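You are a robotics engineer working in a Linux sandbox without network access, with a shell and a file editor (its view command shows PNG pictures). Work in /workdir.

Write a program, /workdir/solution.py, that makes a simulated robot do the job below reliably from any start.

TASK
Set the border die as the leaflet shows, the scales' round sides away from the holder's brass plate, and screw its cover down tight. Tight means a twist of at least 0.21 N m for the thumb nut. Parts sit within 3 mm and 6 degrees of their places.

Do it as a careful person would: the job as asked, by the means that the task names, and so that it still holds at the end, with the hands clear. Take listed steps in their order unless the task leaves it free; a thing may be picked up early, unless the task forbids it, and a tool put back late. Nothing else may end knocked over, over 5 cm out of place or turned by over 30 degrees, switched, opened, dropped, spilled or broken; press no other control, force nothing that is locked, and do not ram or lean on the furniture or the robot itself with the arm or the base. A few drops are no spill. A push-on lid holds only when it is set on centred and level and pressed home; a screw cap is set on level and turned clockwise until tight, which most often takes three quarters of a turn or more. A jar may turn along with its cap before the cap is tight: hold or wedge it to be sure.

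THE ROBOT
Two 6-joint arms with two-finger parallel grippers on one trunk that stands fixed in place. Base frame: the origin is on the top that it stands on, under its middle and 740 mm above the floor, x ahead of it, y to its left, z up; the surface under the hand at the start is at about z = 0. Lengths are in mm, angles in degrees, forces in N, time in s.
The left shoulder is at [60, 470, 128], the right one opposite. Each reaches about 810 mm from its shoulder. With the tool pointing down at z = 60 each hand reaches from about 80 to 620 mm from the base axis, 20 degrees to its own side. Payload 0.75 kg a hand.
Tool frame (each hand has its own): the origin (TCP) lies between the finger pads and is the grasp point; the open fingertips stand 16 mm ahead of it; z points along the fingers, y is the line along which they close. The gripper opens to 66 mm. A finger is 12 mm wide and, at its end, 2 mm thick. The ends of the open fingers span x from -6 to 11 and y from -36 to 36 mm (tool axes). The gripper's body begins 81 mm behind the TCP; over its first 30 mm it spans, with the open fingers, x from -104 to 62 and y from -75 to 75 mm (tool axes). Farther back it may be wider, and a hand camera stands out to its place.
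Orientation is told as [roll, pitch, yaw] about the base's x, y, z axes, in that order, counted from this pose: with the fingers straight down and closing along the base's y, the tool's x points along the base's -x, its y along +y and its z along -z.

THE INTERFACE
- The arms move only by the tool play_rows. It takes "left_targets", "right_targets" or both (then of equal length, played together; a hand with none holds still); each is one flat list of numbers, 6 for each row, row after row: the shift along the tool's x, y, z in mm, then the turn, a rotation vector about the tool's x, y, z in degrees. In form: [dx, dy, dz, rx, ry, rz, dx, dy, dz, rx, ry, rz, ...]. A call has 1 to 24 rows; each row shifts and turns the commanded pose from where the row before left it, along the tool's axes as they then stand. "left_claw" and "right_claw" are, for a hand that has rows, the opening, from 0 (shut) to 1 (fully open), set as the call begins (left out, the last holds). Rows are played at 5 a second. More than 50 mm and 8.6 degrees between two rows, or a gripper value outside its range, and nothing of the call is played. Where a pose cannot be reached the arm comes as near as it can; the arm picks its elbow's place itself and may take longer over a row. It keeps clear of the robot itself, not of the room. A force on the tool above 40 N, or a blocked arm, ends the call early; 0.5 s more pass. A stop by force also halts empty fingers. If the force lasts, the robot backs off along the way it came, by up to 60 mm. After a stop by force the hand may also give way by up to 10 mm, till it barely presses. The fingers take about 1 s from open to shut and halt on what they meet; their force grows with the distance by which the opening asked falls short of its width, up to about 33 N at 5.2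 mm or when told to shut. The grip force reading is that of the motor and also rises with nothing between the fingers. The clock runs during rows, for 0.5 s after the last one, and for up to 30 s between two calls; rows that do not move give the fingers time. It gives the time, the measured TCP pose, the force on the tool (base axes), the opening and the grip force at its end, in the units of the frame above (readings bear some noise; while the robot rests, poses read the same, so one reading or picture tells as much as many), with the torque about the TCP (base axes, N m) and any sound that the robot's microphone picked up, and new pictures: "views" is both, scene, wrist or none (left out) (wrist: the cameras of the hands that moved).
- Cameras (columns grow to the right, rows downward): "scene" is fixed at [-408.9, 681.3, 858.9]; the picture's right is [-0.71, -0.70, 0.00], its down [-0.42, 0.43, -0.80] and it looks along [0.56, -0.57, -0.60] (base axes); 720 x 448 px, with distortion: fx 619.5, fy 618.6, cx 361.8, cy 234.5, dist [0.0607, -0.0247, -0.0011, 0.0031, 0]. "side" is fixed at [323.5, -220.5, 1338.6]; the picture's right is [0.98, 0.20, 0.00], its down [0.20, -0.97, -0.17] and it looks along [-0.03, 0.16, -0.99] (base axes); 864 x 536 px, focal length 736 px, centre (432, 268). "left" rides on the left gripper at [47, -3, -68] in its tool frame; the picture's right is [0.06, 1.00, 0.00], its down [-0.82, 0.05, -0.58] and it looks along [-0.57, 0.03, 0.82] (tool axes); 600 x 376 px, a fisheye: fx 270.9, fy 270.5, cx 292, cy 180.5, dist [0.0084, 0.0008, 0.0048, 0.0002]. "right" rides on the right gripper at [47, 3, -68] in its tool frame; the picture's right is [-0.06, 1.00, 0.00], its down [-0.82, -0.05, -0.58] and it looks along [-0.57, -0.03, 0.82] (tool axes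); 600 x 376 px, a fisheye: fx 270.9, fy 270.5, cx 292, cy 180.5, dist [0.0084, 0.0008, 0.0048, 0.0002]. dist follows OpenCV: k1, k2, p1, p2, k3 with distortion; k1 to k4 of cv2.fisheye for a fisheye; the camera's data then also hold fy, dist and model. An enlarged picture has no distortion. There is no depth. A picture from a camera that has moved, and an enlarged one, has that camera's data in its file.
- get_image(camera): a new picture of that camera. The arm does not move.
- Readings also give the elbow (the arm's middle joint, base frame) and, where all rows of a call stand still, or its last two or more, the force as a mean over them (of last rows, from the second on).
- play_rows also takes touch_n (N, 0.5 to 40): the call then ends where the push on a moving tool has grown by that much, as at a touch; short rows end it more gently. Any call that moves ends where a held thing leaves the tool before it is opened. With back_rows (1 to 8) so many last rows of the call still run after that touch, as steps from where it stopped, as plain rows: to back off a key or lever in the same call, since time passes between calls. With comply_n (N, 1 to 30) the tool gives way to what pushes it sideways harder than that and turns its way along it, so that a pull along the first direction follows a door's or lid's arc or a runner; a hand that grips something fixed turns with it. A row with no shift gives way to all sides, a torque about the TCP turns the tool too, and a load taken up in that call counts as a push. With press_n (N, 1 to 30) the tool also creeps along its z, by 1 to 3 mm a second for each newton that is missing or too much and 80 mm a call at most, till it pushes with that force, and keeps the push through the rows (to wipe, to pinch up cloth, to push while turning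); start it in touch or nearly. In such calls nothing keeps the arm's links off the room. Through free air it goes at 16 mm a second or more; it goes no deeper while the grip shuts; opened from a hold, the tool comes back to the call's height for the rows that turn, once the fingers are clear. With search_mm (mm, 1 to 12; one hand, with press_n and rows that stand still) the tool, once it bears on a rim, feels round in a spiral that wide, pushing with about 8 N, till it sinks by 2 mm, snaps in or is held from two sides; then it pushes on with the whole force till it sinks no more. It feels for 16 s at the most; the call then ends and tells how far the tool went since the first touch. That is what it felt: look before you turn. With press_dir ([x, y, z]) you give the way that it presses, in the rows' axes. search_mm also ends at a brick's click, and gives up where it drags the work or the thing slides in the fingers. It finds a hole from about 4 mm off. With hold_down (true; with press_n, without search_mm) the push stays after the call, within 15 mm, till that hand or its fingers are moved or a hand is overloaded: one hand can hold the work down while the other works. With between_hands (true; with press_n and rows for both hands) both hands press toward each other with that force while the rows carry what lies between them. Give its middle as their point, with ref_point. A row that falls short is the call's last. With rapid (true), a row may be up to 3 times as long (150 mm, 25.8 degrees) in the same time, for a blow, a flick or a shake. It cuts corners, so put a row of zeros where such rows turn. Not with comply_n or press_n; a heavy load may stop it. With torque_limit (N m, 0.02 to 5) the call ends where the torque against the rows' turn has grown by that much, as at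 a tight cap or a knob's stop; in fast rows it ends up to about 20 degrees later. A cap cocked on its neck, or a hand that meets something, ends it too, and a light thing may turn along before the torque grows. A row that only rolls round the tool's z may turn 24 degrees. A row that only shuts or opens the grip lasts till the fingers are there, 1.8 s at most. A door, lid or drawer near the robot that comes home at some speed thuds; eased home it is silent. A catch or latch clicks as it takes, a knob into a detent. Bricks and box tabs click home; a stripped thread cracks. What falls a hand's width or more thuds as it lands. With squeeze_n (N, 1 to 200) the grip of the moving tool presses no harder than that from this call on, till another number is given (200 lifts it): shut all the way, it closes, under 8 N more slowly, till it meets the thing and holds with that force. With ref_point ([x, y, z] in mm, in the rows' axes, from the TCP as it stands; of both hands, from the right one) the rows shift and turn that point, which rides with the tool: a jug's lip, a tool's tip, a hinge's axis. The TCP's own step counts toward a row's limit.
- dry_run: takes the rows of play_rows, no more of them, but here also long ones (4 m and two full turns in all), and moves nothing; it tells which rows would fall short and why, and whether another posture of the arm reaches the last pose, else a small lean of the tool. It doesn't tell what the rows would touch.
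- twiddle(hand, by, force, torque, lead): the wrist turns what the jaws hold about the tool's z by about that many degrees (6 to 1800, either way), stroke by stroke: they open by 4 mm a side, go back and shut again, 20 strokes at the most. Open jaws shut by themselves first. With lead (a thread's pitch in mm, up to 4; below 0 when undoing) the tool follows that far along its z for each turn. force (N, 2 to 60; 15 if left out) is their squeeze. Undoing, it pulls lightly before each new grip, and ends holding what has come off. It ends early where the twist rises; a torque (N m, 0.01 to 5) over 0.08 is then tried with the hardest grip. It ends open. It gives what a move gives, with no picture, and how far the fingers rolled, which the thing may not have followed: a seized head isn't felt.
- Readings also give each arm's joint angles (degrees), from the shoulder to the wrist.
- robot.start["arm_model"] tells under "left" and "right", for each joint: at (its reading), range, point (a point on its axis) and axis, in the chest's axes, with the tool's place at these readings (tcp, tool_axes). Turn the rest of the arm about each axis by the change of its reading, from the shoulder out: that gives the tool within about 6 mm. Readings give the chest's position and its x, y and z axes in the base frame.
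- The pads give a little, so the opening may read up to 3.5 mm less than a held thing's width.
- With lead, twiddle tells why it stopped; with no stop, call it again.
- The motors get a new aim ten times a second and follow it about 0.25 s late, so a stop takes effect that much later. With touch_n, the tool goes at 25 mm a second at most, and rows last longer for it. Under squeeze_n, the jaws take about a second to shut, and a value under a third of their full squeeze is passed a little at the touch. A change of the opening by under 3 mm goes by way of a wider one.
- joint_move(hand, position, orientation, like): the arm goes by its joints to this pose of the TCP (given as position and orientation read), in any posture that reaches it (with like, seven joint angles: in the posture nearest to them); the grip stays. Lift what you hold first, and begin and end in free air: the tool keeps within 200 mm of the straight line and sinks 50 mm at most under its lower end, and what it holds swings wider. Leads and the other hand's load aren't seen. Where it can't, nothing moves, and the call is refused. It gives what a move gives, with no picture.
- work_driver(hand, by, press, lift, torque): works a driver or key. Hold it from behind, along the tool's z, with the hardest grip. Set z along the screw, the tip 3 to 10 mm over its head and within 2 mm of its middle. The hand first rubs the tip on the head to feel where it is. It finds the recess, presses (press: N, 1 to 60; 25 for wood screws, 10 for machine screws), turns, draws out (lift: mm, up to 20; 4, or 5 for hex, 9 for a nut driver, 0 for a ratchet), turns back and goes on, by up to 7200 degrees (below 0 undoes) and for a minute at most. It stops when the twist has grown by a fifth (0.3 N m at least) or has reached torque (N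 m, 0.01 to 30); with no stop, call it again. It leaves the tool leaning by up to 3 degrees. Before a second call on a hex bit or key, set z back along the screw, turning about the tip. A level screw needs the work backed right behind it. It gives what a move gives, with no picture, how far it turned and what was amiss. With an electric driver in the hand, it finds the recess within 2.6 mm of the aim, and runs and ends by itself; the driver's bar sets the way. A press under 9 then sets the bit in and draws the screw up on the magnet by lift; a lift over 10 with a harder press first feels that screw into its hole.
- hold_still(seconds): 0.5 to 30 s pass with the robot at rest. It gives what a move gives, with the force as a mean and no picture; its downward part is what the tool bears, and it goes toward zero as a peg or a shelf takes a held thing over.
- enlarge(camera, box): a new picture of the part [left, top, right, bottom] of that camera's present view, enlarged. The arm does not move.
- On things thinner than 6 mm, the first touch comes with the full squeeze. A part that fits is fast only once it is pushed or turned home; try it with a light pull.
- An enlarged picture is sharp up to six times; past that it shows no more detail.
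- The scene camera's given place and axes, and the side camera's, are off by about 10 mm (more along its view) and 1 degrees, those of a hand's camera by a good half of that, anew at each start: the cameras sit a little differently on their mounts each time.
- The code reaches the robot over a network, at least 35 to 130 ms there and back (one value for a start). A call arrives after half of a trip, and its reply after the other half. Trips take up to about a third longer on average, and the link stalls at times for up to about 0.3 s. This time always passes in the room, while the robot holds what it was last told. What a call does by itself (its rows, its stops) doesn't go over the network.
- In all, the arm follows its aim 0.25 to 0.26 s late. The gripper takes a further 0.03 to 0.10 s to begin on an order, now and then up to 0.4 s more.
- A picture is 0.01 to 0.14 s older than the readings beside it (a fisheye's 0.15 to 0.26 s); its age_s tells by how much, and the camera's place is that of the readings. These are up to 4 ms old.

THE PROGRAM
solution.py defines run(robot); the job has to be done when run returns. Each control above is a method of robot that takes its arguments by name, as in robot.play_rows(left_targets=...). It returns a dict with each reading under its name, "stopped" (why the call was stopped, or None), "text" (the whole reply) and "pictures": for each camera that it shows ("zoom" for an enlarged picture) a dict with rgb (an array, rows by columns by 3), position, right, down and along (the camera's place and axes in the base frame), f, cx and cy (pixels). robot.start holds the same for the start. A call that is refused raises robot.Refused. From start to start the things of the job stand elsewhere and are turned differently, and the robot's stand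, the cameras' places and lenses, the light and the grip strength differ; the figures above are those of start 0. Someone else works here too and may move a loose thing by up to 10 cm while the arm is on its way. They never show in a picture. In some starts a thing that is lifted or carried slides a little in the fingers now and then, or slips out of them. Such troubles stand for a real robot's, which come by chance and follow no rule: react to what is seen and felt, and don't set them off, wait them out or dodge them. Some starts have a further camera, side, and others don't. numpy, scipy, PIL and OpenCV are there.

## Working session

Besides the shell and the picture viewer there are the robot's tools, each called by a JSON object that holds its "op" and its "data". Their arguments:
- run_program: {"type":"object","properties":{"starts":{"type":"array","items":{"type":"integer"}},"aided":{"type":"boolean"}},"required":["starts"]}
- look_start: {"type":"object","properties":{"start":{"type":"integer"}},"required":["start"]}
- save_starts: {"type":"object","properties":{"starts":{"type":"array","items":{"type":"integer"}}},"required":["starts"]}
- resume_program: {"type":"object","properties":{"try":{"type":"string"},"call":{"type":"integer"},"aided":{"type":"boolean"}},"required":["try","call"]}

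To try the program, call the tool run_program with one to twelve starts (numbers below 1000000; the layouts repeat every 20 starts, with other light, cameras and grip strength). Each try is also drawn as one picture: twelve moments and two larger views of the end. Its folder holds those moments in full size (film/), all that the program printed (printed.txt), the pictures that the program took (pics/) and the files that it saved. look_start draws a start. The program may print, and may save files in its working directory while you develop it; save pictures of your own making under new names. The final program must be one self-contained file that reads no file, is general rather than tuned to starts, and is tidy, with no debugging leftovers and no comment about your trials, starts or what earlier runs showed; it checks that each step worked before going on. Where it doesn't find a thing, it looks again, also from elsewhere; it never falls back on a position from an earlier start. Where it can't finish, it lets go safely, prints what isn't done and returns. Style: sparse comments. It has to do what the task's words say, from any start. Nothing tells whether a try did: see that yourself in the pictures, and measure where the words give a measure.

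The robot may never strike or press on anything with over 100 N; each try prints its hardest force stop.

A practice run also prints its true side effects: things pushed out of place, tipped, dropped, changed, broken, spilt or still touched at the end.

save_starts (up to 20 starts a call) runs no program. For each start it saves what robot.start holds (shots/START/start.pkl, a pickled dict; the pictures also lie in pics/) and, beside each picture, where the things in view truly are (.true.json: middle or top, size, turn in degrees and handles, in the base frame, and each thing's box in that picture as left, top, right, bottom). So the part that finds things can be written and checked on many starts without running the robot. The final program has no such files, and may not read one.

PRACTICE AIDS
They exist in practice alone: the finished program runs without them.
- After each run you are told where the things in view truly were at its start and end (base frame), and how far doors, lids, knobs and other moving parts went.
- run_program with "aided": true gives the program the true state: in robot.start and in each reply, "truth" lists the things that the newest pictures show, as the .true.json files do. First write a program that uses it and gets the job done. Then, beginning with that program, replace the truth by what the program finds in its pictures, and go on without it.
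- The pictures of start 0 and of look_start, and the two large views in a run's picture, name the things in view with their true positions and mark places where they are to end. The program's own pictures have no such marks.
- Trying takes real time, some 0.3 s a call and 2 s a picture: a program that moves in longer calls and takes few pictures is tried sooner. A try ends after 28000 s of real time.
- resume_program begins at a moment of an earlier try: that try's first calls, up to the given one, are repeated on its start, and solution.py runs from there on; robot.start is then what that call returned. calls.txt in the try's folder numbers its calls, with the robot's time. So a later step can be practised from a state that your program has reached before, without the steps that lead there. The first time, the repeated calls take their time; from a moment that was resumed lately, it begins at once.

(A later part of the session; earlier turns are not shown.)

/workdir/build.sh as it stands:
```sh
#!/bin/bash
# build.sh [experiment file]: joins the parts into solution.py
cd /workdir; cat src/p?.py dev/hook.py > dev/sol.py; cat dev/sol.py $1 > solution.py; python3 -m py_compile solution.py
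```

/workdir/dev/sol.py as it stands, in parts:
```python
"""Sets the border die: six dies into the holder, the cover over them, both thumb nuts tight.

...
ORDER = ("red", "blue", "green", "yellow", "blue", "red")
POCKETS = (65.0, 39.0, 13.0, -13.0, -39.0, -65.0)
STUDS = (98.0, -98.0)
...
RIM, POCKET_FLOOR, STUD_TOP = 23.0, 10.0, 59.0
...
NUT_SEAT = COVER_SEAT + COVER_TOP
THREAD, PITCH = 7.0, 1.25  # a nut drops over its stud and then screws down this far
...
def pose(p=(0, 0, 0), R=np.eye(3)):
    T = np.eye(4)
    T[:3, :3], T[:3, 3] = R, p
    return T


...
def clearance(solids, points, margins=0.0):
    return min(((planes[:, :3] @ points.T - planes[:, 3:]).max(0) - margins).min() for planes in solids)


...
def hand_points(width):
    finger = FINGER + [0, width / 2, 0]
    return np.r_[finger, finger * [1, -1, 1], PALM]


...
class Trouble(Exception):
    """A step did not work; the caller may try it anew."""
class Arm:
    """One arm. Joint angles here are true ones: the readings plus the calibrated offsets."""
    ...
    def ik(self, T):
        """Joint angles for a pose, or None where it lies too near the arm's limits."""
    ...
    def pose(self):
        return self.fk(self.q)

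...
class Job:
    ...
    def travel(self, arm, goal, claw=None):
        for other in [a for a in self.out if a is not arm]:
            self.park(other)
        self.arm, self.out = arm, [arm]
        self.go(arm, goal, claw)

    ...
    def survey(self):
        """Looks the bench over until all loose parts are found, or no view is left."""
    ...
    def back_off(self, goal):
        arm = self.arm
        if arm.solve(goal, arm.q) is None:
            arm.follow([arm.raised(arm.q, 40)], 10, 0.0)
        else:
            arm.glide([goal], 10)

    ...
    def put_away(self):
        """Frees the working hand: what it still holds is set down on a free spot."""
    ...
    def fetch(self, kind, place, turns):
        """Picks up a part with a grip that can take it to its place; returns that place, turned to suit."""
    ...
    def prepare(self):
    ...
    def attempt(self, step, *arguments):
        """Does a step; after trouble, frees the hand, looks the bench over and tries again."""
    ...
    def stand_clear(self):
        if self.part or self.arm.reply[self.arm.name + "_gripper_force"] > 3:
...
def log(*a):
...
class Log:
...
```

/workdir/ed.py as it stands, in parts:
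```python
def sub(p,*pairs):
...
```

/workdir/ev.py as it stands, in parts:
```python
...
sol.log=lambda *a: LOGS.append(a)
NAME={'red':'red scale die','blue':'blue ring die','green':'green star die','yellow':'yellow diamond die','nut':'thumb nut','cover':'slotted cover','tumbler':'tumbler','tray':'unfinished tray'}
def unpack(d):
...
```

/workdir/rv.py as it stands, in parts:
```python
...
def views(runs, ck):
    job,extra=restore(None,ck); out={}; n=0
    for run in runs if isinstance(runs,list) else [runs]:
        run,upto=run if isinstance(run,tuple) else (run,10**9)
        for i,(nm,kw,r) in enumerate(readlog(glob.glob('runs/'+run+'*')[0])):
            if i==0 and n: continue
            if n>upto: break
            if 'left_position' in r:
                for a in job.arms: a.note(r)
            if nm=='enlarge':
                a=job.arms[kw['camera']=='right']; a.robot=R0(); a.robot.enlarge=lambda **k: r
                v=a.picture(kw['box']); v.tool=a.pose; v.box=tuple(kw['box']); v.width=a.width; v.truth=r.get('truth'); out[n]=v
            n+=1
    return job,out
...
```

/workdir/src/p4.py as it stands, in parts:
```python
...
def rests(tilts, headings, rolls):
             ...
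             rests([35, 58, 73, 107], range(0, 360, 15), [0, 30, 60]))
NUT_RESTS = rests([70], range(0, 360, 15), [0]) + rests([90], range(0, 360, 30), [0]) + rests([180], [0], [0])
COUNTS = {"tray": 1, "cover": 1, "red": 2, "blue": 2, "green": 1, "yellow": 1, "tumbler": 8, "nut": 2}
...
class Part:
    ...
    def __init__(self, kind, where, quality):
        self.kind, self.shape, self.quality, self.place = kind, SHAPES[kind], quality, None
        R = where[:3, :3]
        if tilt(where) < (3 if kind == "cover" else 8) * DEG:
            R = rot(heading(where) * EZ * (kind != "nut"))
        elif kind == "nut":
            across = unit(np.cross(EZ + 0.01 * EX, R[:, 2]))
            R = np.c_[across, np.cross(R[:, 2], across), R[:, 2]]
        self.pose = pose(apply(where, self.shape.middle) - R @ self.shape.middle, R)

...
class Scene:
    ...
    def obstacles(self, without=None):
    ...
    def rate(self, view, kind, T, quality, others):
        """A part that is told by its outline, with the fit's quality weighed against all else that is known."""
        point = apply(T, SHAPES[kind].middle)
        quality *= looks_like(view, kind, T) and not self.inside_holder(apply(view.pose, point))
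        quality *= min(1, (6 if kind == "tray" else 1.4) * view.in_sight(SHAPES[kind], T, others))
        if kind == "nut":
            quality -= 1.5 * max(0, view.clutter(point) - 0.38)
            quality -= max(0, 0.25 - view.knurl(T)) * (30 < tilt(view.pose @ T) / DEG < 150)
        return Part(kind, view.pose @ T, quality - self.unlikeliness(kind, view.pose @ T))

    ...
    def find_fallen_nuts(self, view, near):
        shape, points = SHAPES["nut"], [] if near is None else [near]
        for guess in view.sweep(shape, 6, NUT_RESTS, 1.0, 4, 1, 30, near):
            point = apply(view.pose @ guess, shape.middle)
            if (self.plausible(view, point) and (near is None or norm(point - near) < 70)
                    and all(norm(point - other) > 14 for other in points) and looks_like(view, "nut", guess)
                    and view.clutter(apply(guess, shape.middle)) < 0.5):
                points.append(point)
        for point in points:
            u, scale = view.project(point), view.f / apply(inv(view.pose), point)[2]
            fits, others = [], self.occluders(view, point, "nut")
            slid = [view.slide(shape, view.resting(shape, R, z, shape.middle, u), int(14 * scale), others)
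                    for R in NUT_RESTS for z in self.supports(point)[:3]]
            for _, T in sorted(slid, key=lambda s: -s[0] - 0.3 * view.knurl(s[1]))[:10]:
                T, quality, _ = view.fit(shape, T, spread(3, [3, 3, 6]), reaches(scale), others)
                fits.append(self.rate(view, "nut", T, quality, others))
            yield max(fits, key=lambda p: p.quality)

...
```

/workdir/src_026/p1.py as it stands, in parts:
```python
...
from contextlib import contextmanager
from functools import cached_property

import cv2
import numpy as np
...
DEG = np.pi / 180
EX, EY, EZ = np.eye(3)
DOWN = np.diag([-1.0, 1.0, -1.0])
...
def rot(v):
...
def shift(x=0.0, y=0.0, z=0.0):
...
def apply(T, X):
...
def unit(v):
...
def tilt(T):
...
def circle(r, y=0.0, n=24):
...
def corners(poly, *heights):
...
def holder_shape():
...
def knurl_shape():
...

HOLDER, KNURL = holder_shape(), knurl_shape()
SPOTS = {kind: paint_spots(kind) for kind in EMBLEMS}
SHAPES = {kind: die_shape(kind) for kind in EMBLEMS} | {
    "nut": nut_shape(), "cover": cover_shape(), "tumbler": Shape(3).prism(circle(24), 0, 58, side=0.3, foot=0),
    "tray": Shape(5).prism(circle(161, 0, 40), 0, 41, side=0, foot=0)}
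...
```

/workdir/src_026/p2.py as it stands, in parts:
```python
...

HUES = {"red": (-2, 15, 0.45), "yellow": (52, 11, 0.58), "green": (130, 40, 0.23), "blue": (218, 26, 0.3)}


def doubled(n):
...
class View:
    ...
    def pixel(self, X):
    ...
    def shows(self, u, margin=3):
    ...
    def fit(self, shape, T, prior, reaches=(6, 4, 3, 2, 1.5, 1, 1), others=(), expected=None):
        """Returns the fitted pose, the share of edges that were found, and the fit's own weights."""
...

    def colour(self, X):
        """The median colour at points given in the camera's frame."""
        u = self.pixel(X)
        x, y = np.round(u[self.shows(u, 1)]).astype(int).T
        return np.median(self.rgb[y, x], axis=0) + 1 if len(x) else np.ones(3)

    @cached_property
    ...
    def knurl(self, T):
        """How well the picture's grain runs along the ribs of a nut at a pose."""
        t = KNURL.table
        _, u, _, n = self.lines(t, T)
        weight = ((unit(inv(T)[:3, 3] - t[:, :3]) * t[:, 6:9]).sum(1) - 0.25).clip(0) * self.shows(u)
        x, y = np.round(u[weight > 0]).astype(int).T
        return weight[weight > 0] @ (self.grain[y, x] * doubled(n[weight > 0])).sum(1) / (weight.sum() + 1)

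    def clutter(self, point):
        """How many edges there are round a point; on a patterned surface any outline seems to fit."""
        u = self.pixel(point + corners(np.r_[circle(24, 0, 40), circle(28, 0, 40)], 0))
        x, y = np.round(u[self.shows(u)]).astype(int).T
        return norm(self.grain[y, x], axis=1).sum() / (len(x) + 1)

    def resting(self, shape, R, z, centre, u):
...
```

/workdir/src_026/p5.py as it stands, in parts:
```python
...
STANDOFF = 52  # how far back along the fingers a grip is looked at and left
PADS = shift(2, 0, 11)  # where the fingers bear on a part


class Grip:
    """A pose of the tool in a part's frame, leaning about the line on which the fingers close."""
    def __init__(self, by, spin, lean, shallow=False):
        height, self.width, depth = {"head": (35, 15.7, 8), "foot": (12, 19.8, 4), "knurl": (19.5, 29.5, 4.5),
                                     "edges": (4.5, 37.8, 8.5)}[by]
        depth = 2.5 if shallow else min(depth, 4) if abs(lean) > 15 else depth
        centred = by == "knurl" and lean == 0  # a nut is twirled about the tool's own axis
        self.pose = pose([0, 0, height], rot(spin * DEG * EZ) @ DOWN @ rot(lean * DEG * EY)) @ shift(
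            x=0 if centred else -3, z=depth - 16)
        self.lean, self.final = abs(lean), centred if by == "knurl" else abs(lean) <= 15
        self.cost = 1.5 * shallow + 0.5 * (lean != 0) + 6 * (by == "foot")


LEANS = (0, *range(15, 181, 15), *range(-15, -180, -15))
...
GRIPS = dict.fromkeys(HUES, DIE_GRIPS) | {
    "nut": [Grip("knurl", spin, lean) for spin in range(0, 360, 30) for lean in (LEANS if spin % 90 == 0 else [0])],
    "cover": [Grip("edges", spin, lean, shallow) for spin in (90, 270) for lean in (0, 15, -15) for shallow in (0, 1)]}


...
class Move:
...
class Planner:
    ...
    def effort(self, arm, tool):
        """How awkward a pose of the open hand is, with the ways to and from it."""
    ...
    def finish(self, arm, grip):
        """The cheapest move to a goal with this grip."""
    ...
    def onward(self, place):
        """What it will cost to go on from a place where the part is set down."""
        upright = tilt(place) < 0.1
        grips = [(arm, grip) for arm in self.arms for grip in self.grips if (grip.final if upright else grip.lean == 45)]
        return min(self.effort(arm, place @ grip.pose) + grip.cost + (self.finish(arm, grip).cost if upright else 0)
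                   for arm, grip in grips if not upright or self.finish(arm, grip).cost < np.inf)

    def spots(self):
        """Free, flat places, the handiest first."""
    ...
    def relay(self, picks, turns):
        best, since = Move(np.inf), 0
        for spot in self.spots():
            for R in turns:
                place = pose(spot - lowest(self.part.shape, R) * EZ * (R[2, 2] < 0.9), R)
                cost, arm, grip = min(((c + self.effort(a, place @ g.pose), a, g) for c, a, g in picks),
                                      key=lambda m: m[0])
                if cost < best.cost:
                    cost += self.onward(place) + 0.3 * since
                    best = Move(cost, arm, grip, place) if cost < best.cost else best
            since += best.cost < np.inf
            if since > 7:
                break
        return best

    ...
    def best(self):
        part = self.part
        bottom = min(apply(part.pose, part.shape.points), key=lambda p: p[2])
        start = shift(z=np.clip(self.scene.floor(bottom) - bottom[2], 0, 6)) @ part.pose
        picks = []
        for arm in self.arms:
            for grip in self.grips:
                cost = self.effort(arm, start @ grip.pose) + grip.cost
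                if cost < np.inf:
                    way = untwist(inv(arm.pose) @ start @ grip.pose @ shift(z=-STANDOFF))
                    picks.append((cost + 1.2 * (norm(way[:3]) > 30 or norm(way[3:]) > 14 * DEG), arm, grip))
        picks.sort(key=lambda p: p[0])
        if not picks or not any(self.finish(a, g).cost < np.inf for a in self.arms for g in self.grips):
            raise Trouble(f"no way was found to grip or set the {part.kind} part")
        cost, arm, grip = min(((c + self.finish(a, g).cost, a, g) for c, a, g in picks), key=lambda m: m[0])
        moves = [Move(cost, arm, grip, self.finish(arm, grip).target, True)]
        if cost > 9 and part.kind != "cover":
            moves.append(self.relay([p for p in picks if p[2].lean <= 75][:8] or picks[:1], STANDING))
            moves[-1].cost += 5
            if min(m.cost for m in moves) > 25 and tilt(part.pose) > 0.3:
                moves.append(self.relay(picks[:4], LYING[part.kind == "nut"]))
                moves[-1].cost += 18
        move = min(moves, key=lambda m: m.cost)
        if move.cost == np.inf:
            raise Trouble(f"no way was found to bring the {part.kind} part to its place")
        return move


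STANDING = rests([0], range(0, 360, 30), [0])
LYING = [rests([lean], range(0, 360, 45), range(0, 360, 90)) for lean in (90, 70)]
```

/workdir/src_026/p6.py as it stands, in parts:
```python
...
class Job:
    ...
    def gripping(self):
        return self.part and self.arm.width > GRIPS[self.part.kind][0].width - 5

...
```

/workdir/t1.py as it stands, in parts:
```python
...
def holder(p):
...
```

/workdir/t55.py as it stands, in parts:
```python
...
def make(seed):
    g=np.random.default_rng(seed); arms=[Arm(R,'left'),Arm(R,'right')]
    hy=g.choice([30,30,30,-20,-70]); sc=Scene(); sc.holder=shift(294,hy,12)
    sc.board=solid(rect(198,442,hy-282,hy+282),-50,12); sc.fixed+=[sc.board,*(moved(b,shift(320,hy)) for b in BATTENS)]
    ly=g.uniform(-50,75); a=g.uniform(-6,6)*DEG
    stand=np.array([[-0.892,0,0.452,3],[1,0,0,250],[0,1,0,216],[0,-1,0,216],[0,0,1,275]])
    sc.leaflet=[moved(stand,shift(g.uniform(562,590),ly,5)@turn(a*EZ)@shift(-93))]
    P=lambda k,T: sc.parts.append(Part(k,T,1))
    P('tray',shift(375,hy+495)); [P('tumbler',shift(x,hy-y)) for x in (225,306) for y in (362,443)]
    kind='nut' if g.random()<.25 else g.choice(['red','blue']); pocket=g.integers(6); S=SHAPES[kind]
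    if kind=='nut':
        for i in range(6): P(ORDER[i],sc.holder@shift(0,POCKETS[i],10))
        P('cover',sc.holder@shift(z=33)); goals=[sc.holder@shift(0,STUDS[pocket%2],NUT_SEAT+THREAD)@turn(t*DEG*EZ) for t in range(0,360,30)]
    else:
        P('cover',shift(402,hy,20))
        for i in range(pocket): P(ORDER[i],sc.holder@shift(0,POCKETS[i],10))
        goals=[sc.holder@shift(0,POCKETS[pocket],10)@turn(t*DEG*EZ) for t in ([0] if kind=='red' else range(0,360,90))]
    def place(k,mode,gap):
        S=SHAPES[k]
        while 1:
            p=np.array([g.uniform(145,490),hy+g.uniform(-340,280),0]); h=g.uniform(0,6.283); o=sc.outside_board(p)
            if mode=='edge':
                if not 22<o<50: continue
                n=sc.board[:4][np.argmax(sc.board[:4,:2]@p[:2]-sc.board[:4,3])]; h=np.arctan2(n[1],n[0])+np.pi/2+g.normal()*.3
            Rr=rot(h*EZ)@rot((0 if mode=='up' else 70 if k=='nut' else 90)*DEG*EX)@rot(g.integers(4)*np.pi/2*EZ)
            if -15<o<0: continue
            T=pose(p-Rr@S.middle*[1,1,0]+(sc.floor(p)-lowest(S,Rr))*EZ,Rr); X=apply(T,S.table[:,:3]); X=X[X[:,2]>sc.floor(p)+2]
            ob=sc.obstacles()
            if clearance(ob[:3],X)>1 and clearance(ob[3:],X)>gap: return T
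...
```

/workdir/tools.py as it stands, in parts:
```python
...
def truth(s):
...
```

View /workdir/v/s.png

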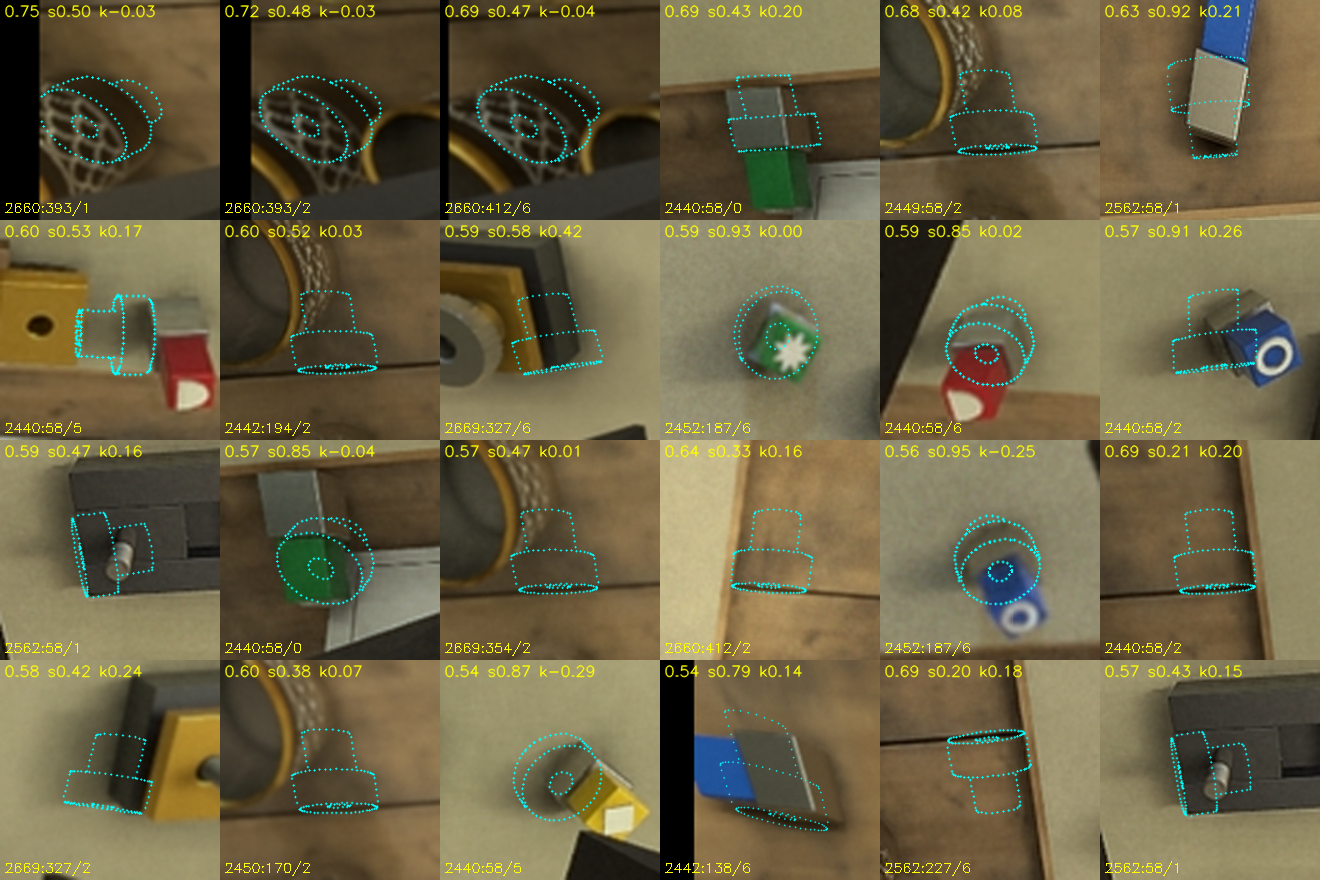

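View /workdir/v/s2.png

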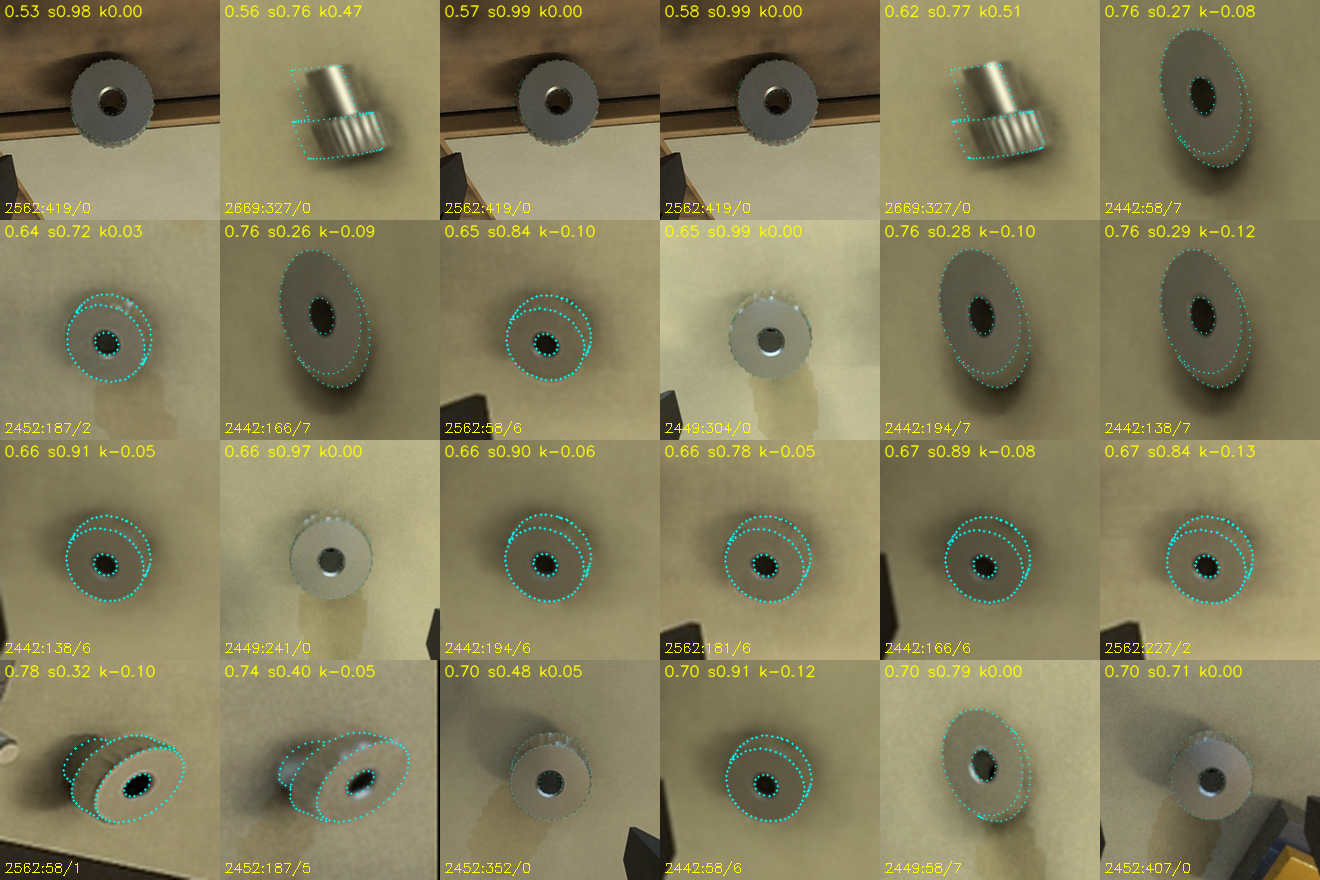

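```bash
cd /workdir; python3 - <<'E'
from ed import sub
sub('src/p1.py',('HOLDER, KNURL = holder_shape(), knurl_shape()\n','HOLDER, KNURL = holder_shape(), knurl_shape()\nNUT_CORE = np.r_[corners(circle(12.5, 0, 16), 17, 23), corners(circle(6.5, 0, 10), 3, 7, 11, 17, 24)]\n'))
sub('src/p2.py',('''        return weight[weight > 0] @ (self.grain[y, x] * doubled(n[weight > 0])).sum(1) / (weight.sum() + 1)

    def clutter(self, point):
        """How many edges there are round a point; on a patterned surface any outline seems to fit."""
        u = self.pixel(point + corners(np.r_[circle(24, 0, 40), circle(28, 0, 40)], 0))
        x, y = np.round(u[self.shows(u)]).astype(int).T
        return norm(self.grain[y, x], axis=1).sum() / (len(x) + 1)
''','''        along = (self.grain[y, x] * doubled(n[weight > 0])).sum(1)
        return (weight[weight > 0] @ along + 0.25) / (weight.sum() + 1)

    def clutter(self, point):
        """How many edges there are round a point; on a patterned surface any outline seems to fit."""
        grain = self.lookup(self.grain, point + SURROUND)
        return norm(grain, axis=1).sum() / (len(grain) + 1)

    def standout(self, T):
        """The share of a nut at a pose that looks unlike anything round it."""
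        shades = np.array([[1 / 3, 3, 0], [1 / 3, 0, 3], [1 / 3, -3, -3]])
        inner, outer = (self.lookup(self.tone, X) @ shades
                        for X in (apply(T, NUT_CORE), apply(T, SHAPES["nut"].middle) + SURROUND))
        return (norm(inner[:, None] - outer, axis=2).min(1, initial=0.2) / 0.2).sum() / (len(inner) + 1)
'''),
('''    def colour(self, X):
        """The median colour at points given in the camera's frame."""
        u = self.pixel(X)
        x, y = np.round(u[self.shows(u, 1)]).astype(int).T
        return np.median(self.rgb[y, x], axis=0) + 1 if len(x) else np.ones(3)
''','''    def lookup(self, image, X):
        """An image's values at those of some points, given in the camera's frame, that are in view."""
        u = self.pixel(X)
        x, y = np.round(u[self.shows(u, 1)]).astype(int).T
        return image[y, x]

    def colour(self, X):
        colours = self.lookup(self.rgb, X)
        return np.median(colours, axis=0) + 1 if len(colours) else np.ones(3)
'''),
('''"blue": (218, 26, 0.3)}
''','''"blue": (218, 26, 0.3)}
SURROUND = corners(np.r_[circle(24.5, 0, 60), circle(29, 0, 60)], 0)
'''))
sub('src/p4.py',('''            quality -= max(0, 0.25 - view.knurl(T)) * (30 < tilt(view.pose @ T) / DEG < 150)
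''','''            quality += (min(view.knurl(T), 0.4) - 0.3) * 0.7 * (30 < tilt(view.pose @ T) / DEG < 150)
            quality -= 0.5 * max(0, 0.65 - view.standout(T)) * (tilt(view.pose @ T) > 30 * DEG)
'''),
('''                    and view.clutter(apply(guess, shape.middle)) < 0.5):''','''                    and view.clutter(apply(guess, shape.middle)) < 0.5 and view.standout(guess) > 0.25):'''),
('key=lambda s: -s[0] - 0.3 * view.knurl(s[1]))[:10]','key=lambda s: -s[0] - 0.3 * view.knurl(s[1]) - 0.3 * view.standout(s[1]))[:10]'),
('''NUT_RESTS = rests([70], range(0, 360, 15), [0]) + rests([90], range(0, 360, 30), [0]) + rests([180], [0], [0])''','''NUT_RESTS = rests([70, 90], range(0, 360, 15), [0]) + rests([180], [0], [0])'''),
('''        elif kind == "nut":
            across = unit(np.cross(EZ + 0.01 * EX, R[:, 2]))
''','''        elif kind == "nut" and tilt(where) > 172 * DEG:
            R = DOWN
        elif kind == "nut":
            across = unit(np.cross(EZ, R[:, 2]))
'''))
sub('src/p5.py',('''                                     "edges": (4.5, 37.8, 8.5)}[by]''','''                                     "stem": (6, 17.4, 4), "edges": (4.5, 37.8, 8.5)}[by]'''),
('''    "nut": [Grip("knurl", spin, lean) for spin in range(0, 360, 30) for lean in (LEANS if spin % 90 == 0 else [0])],
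''','''    "nut": [Grip("knurl", spin, lean) for spin in range(0, 360, 30) for lean in (LEANS if spin % 90 == 0 else [0])]
    + [Grip("stem", spin, lean) for spin in range(0, 360, 90) for lean in LEANS if abs(lean) >= 120],
'''),
('''        upright = tilt(place) < 0.1
        grips = [(arm, grip) for arm in self.arms for grip in self.grips if (grip.final if upright else grip.lean == 45)]
        return min(self.effort(arm, place @ grip.pose) + grip.cost + (self.finish(arm, grip).cost if upright else 0)
                   for arm, grip in grips if not upright or self.finish(arm, grip).cost < np.inf)
''','''        lean, costs = round(tilt(place) / DEG), [np.inf]
        for arm, grip in product(self.arms, self.grips):
            later = self.finish(arm, grip).cost if lean == 0 else lean / 5 if grip.lean == lean - 45 else np.inf
            if later < np.inf:
                costs.append(self.effort(arm, place @ grip.pose) + grip.cost + later)
        return min(costs)
'''),
('''            moves.append(self.relay([p for p in picks if p[2].lean <= 75][:8] or picks[:1], STANDING))
            moves[-1].cost += 5
            if min(m.cost for m in moves) > 25 and tilt(part.pose) > 0.3:
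                moves.append(self.relay(picks[:4], LYING[part.kind == "nut"]))
                moves[-1].cost += 18
''','''            moves.append(self.relay([p for p in picks if p[2].lean <= 75][:8], STANDING))
            if min(m.cost for m in moves) > 25 and tilt(part.pose) > 0.3:
                varied = {(a, g.lean): (c, a, g) for c, a, g in reversed(picks)}.values()
                varied = sorted(varied, key=lambda p: p[0])[:8]
                moves.append(self.relay(varied, LYING + UPENDED * (part.kind == "nut")))
'''),
('''        best, since = Move(np.inf), 0
        for spot in self.spots():
''','''        best, since = Move(np.inf), 0
        for spot in self.spots() if picks else []:
'''),
('''                if cost < best.cost:
                    cost += self.onward(place) + 0.3 * since
''','''                if cost + 5 < best.cost:
                    cost += 5 + self.onward(place) + 0.3 * since
'''),
('''

STANDING = rests([0], range(0, 360, 30), [0])
LYING = [rests([lean], range(0, 360, 45), range(0, 360, 90)) for lean in (90, 70)]
''',''),
('''PADS = shift(2, 0, 11)  # where the fingers bear on a part
''','''PADS = shift(2, 0, 11)  # where the fingers bear on a part
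STANDING, UPENDED = rests([0], range(0, 360, 30), [0]), rests([180], range(0, 360, 90), [0])
LYING = rests([90], range(0, 360, 45), range(0, 360, 90))
'''))
sub('src/p1.py',('from functools import cached_property\n','from functools import cached_property\nfrom itertools import product\n'))
sub('src/p6.py',('self.arm.width > GRIPS[self.part.kind][0].width - 5','self.arm.width > 10'))
sub('t55.py',("rot((0 if mode=='up' else 70 if k=='nut' else 90)*DEG*EX)","rot((0 if mode=='up' else g.choice([70,90,180,180]) if k=='nut' else 90)*DEG*EX)"),("g.random()<.25","g.random()<.6"))
E
./build.sh; tail -5 src/p5.py; timeout 560 python3 t55.py 'range(1000,1028)'
```

```text
                moves.append(self.relay(varied, LYING + UPENDED * (part.kind == "nut")))
        move = min(moves, key=lambda m: m.cost)
        if move.cost == np.inf:
            raise Trouble(f"no way was found to bring the {part.kind} part to its place")
        return move
True 1000 nut any [ 481. -245.] axis [0. 0.] r/135/36 l/45/14 r/0/1 4s
True 1001 nut edge [ 167. -215.] axis [0. 0.] r/135/35 r/45/13 r/0/1 6s
True 1002 nut up [284. 236.] axis [0. 0.] l/0/1 0s
True 1003 red edge [470. 202.] axis [1.  0.1] l/105/30 l/45/13 l/0/1 9s
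True 1004 red up [ 298. -208.] axis [0. 0.] r/0/1 0s
True 1005 red edge [ 164. -282.] axis [-0.9 -0.3] r/45/14 l/0/1 3s
True 1006 red any [344. -73.] axis [-0.6  0.8] rF/90/36 l/45/16 l/0/1 15s
True 1007 nut up [338. 263.] axis [0. 0.] l/0/1 0s
True 1008 red up [ 146. -323.] axis [0. 0.] r/15/3 0s
True 1009 red edge [ 387. -312.] axis [-0.3 -1. ] r/90/31 r/45/15 r/0/2 7s
True 1010 red edge [ 155. -287.] axis [-1.  -0.2] r/45/14 r/0/1 3s
True 1011 nut up [149. 114.] axis [0. 0.] l/0/6 r/0/1 1s
True 1012 nut up [386. 114.] axis [0. 0.] l/0/6 r/0/1 1s
True 1013 blue edge [ 156. -315.] axis [-1.  -0.2] r/45/14 r/0/1 3s
True 1014 nut any [340. 130.] axis [0. 0.] l/135/37 r/45/14 l/0/1 5s
True 1015 nut up [ 351. -251.] axis [0. 0.] r/0/6 l/0/1 1s
True 1016 nut up [ 396. -120.] axis [0. 0.] r/0/1 0s
True 1017 nut any [478. -54.] axis [-0.4  0.8] r/45/12 r/0/1 2s
True 1018 nut any [370. 159.] axis [0. 0.] l/135/36 r/45/13 r/0/1 6s
True 1019 nut any [169. 239.] axis [0. 0.] l/135/38 r/45/13 r/0/1 5s
True 1020 nut up [397. 199.] axis [0. 0.] l/0/6 r/0/1 1s
True 1021 nut up [222. 145.] axis [0. 0.] l/0/1 0s
True 1022 nut edge [ 168. -296.] axis [0. 0.] r/135/35 l/45/13 l/0/1 6s
True 1023 red any [170. -94.] axis [-0.9 -0.3] r/90/30 r/45/14 r/0/1 14s
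True 1024 red any [ 478. -336.] axis [0.5 0.9] r/90/29 r/45/14 l/0/1 10s
True 1025 nut up [ 218. -128.] axis [0. 0.] r/0/6 l/0/1 1s
True 1026 nut edge [ 161. -294.] axis [-0.9 -0.4] r/45/13 r/0/1 3s
True 1027 red any [341.  74.] axis [0.2 1. ] l/75/32 l/45/13 r/0/1 7s
up 11 11 [0 6 5]
edge 8 8 [0 0 4 4]
any 9 9 [0 0 1 8]
```

```bash
cd /workdir; cat > dev/x9.py <<'E'


NAME={'red':'red scale die','blue':'blue ring die','green':'green star die','yellow':'yellow diamond die','nut':'thumb nut'}
def run(robot):
    robot = Log(robot); job = Job(robot); job.prepare(); sc = job.scene
    g = np.random.default_rng(int(robot.start['left_position'][0] * 10)); spot = None; kind = 'nut'; truth = []
    picture = Arm.picture
    def pic(s, *a, **k):
        class R:
            def enlarge(_, **kw):
                r = robot.enlarge(**kw); truth[:] = r.get('truth', []); return r
        s.robot = R()
        try: return picture(s, *a, **k)
        finally: s.robot = robot
    Arm.picture = pic
    def get():
        loose = [p for p in sc.parts if p.kind == kind]
        if not loose or kind == 'nut' and len(loose) < 2: raise Trouble('experiment: part is missing')
        part = max(loose, key=lambda p: 500 * (tilt(p.pose) > .3) - (0 if spot is None else norm(p.middle - spot)))
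        place = shift(0, STUDS[k % 2], NUT_SEAT + THREAD) if kind == 'nut' else shift(0, POCKETS[k % 6], POCKET_FLOOR)
        hidden_ = [p for p in loose if p is not part]
        for p in hidden_: p.place = inv(sc.holder) @ p.pose
        asm = Scene.assembly
        try: job.fetch(kind, place, range(0, 360, 30) if kind == 'nut' else [0] if kind == 'red' else range(0, 360, 90))
        finally:
            for p in hidden_: p.place = None
    for k in range(8):
        try:
            job.attempt(get)
            arm, part = job.arm, job.part
            log('FETCHED', kind, part.middle, [(t['centre'], t['tilt']) for t in truth if t['name'] == NAME[kind] and norm(t['centre'] - part.middle) < 40])
            if k == 7: job.put_away(); break
            if k in (3, 5) and kind == 'nut' and g.random() < .6 or kind != 'nut':
                job.put_away(); kind = 'nut' if kind != 'nut' else str(g.choice(ORDER)); spot = None; job.attempt(get); arm, part = job.arm, job.part
            for _ in range(2000):
                spot = np.array([g.uniform(170, 430), sc.holder[1, 3] + arm.side * g.uniform(-60, 280), g.uniform(55, 115)])
                if min(norm((p.middle - spot)[:2]) for p in sc.parts if p is not part) < 55: continue
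                a = g.uniform(0, 6.28); R = rot(np.array([np.cos(a), np.sin(a), 0]) * g.uniform(15, 70) * DEG) @ rot(g.uniform(-1.5, 1.5) * EZ) @ DOWN
                T = pose(spot, R)
                if arm.ik(T) is not None and arm.ik(T @ shift(z=-50)) is not None and clearance(sc.obstacles(part), np.r_[apply(T, hand_points(60)), apply(T @ job.held, part.shape.points)]) > 12: break
            job.travel(arm, arm.ik(T)); job.part = None; arm.grip(60); arm.grip(60); job.back_off(arm.pose @ shift(z=-48))
            log('DROPPED', kind, spot)
            job.survey()
        except (Trouble, robot.Refused) as e:
            log('FAILED', e)
            try: job.put_away()
            except Trouble: pass
            if 'missing' in str(e): break
    job.stand_clear()
E
./build.sh dev/x9.py; rm -rf src_027; cp -r src src_027; cp dev/x9.py src_027/x.py
```

```text
(no output)
```

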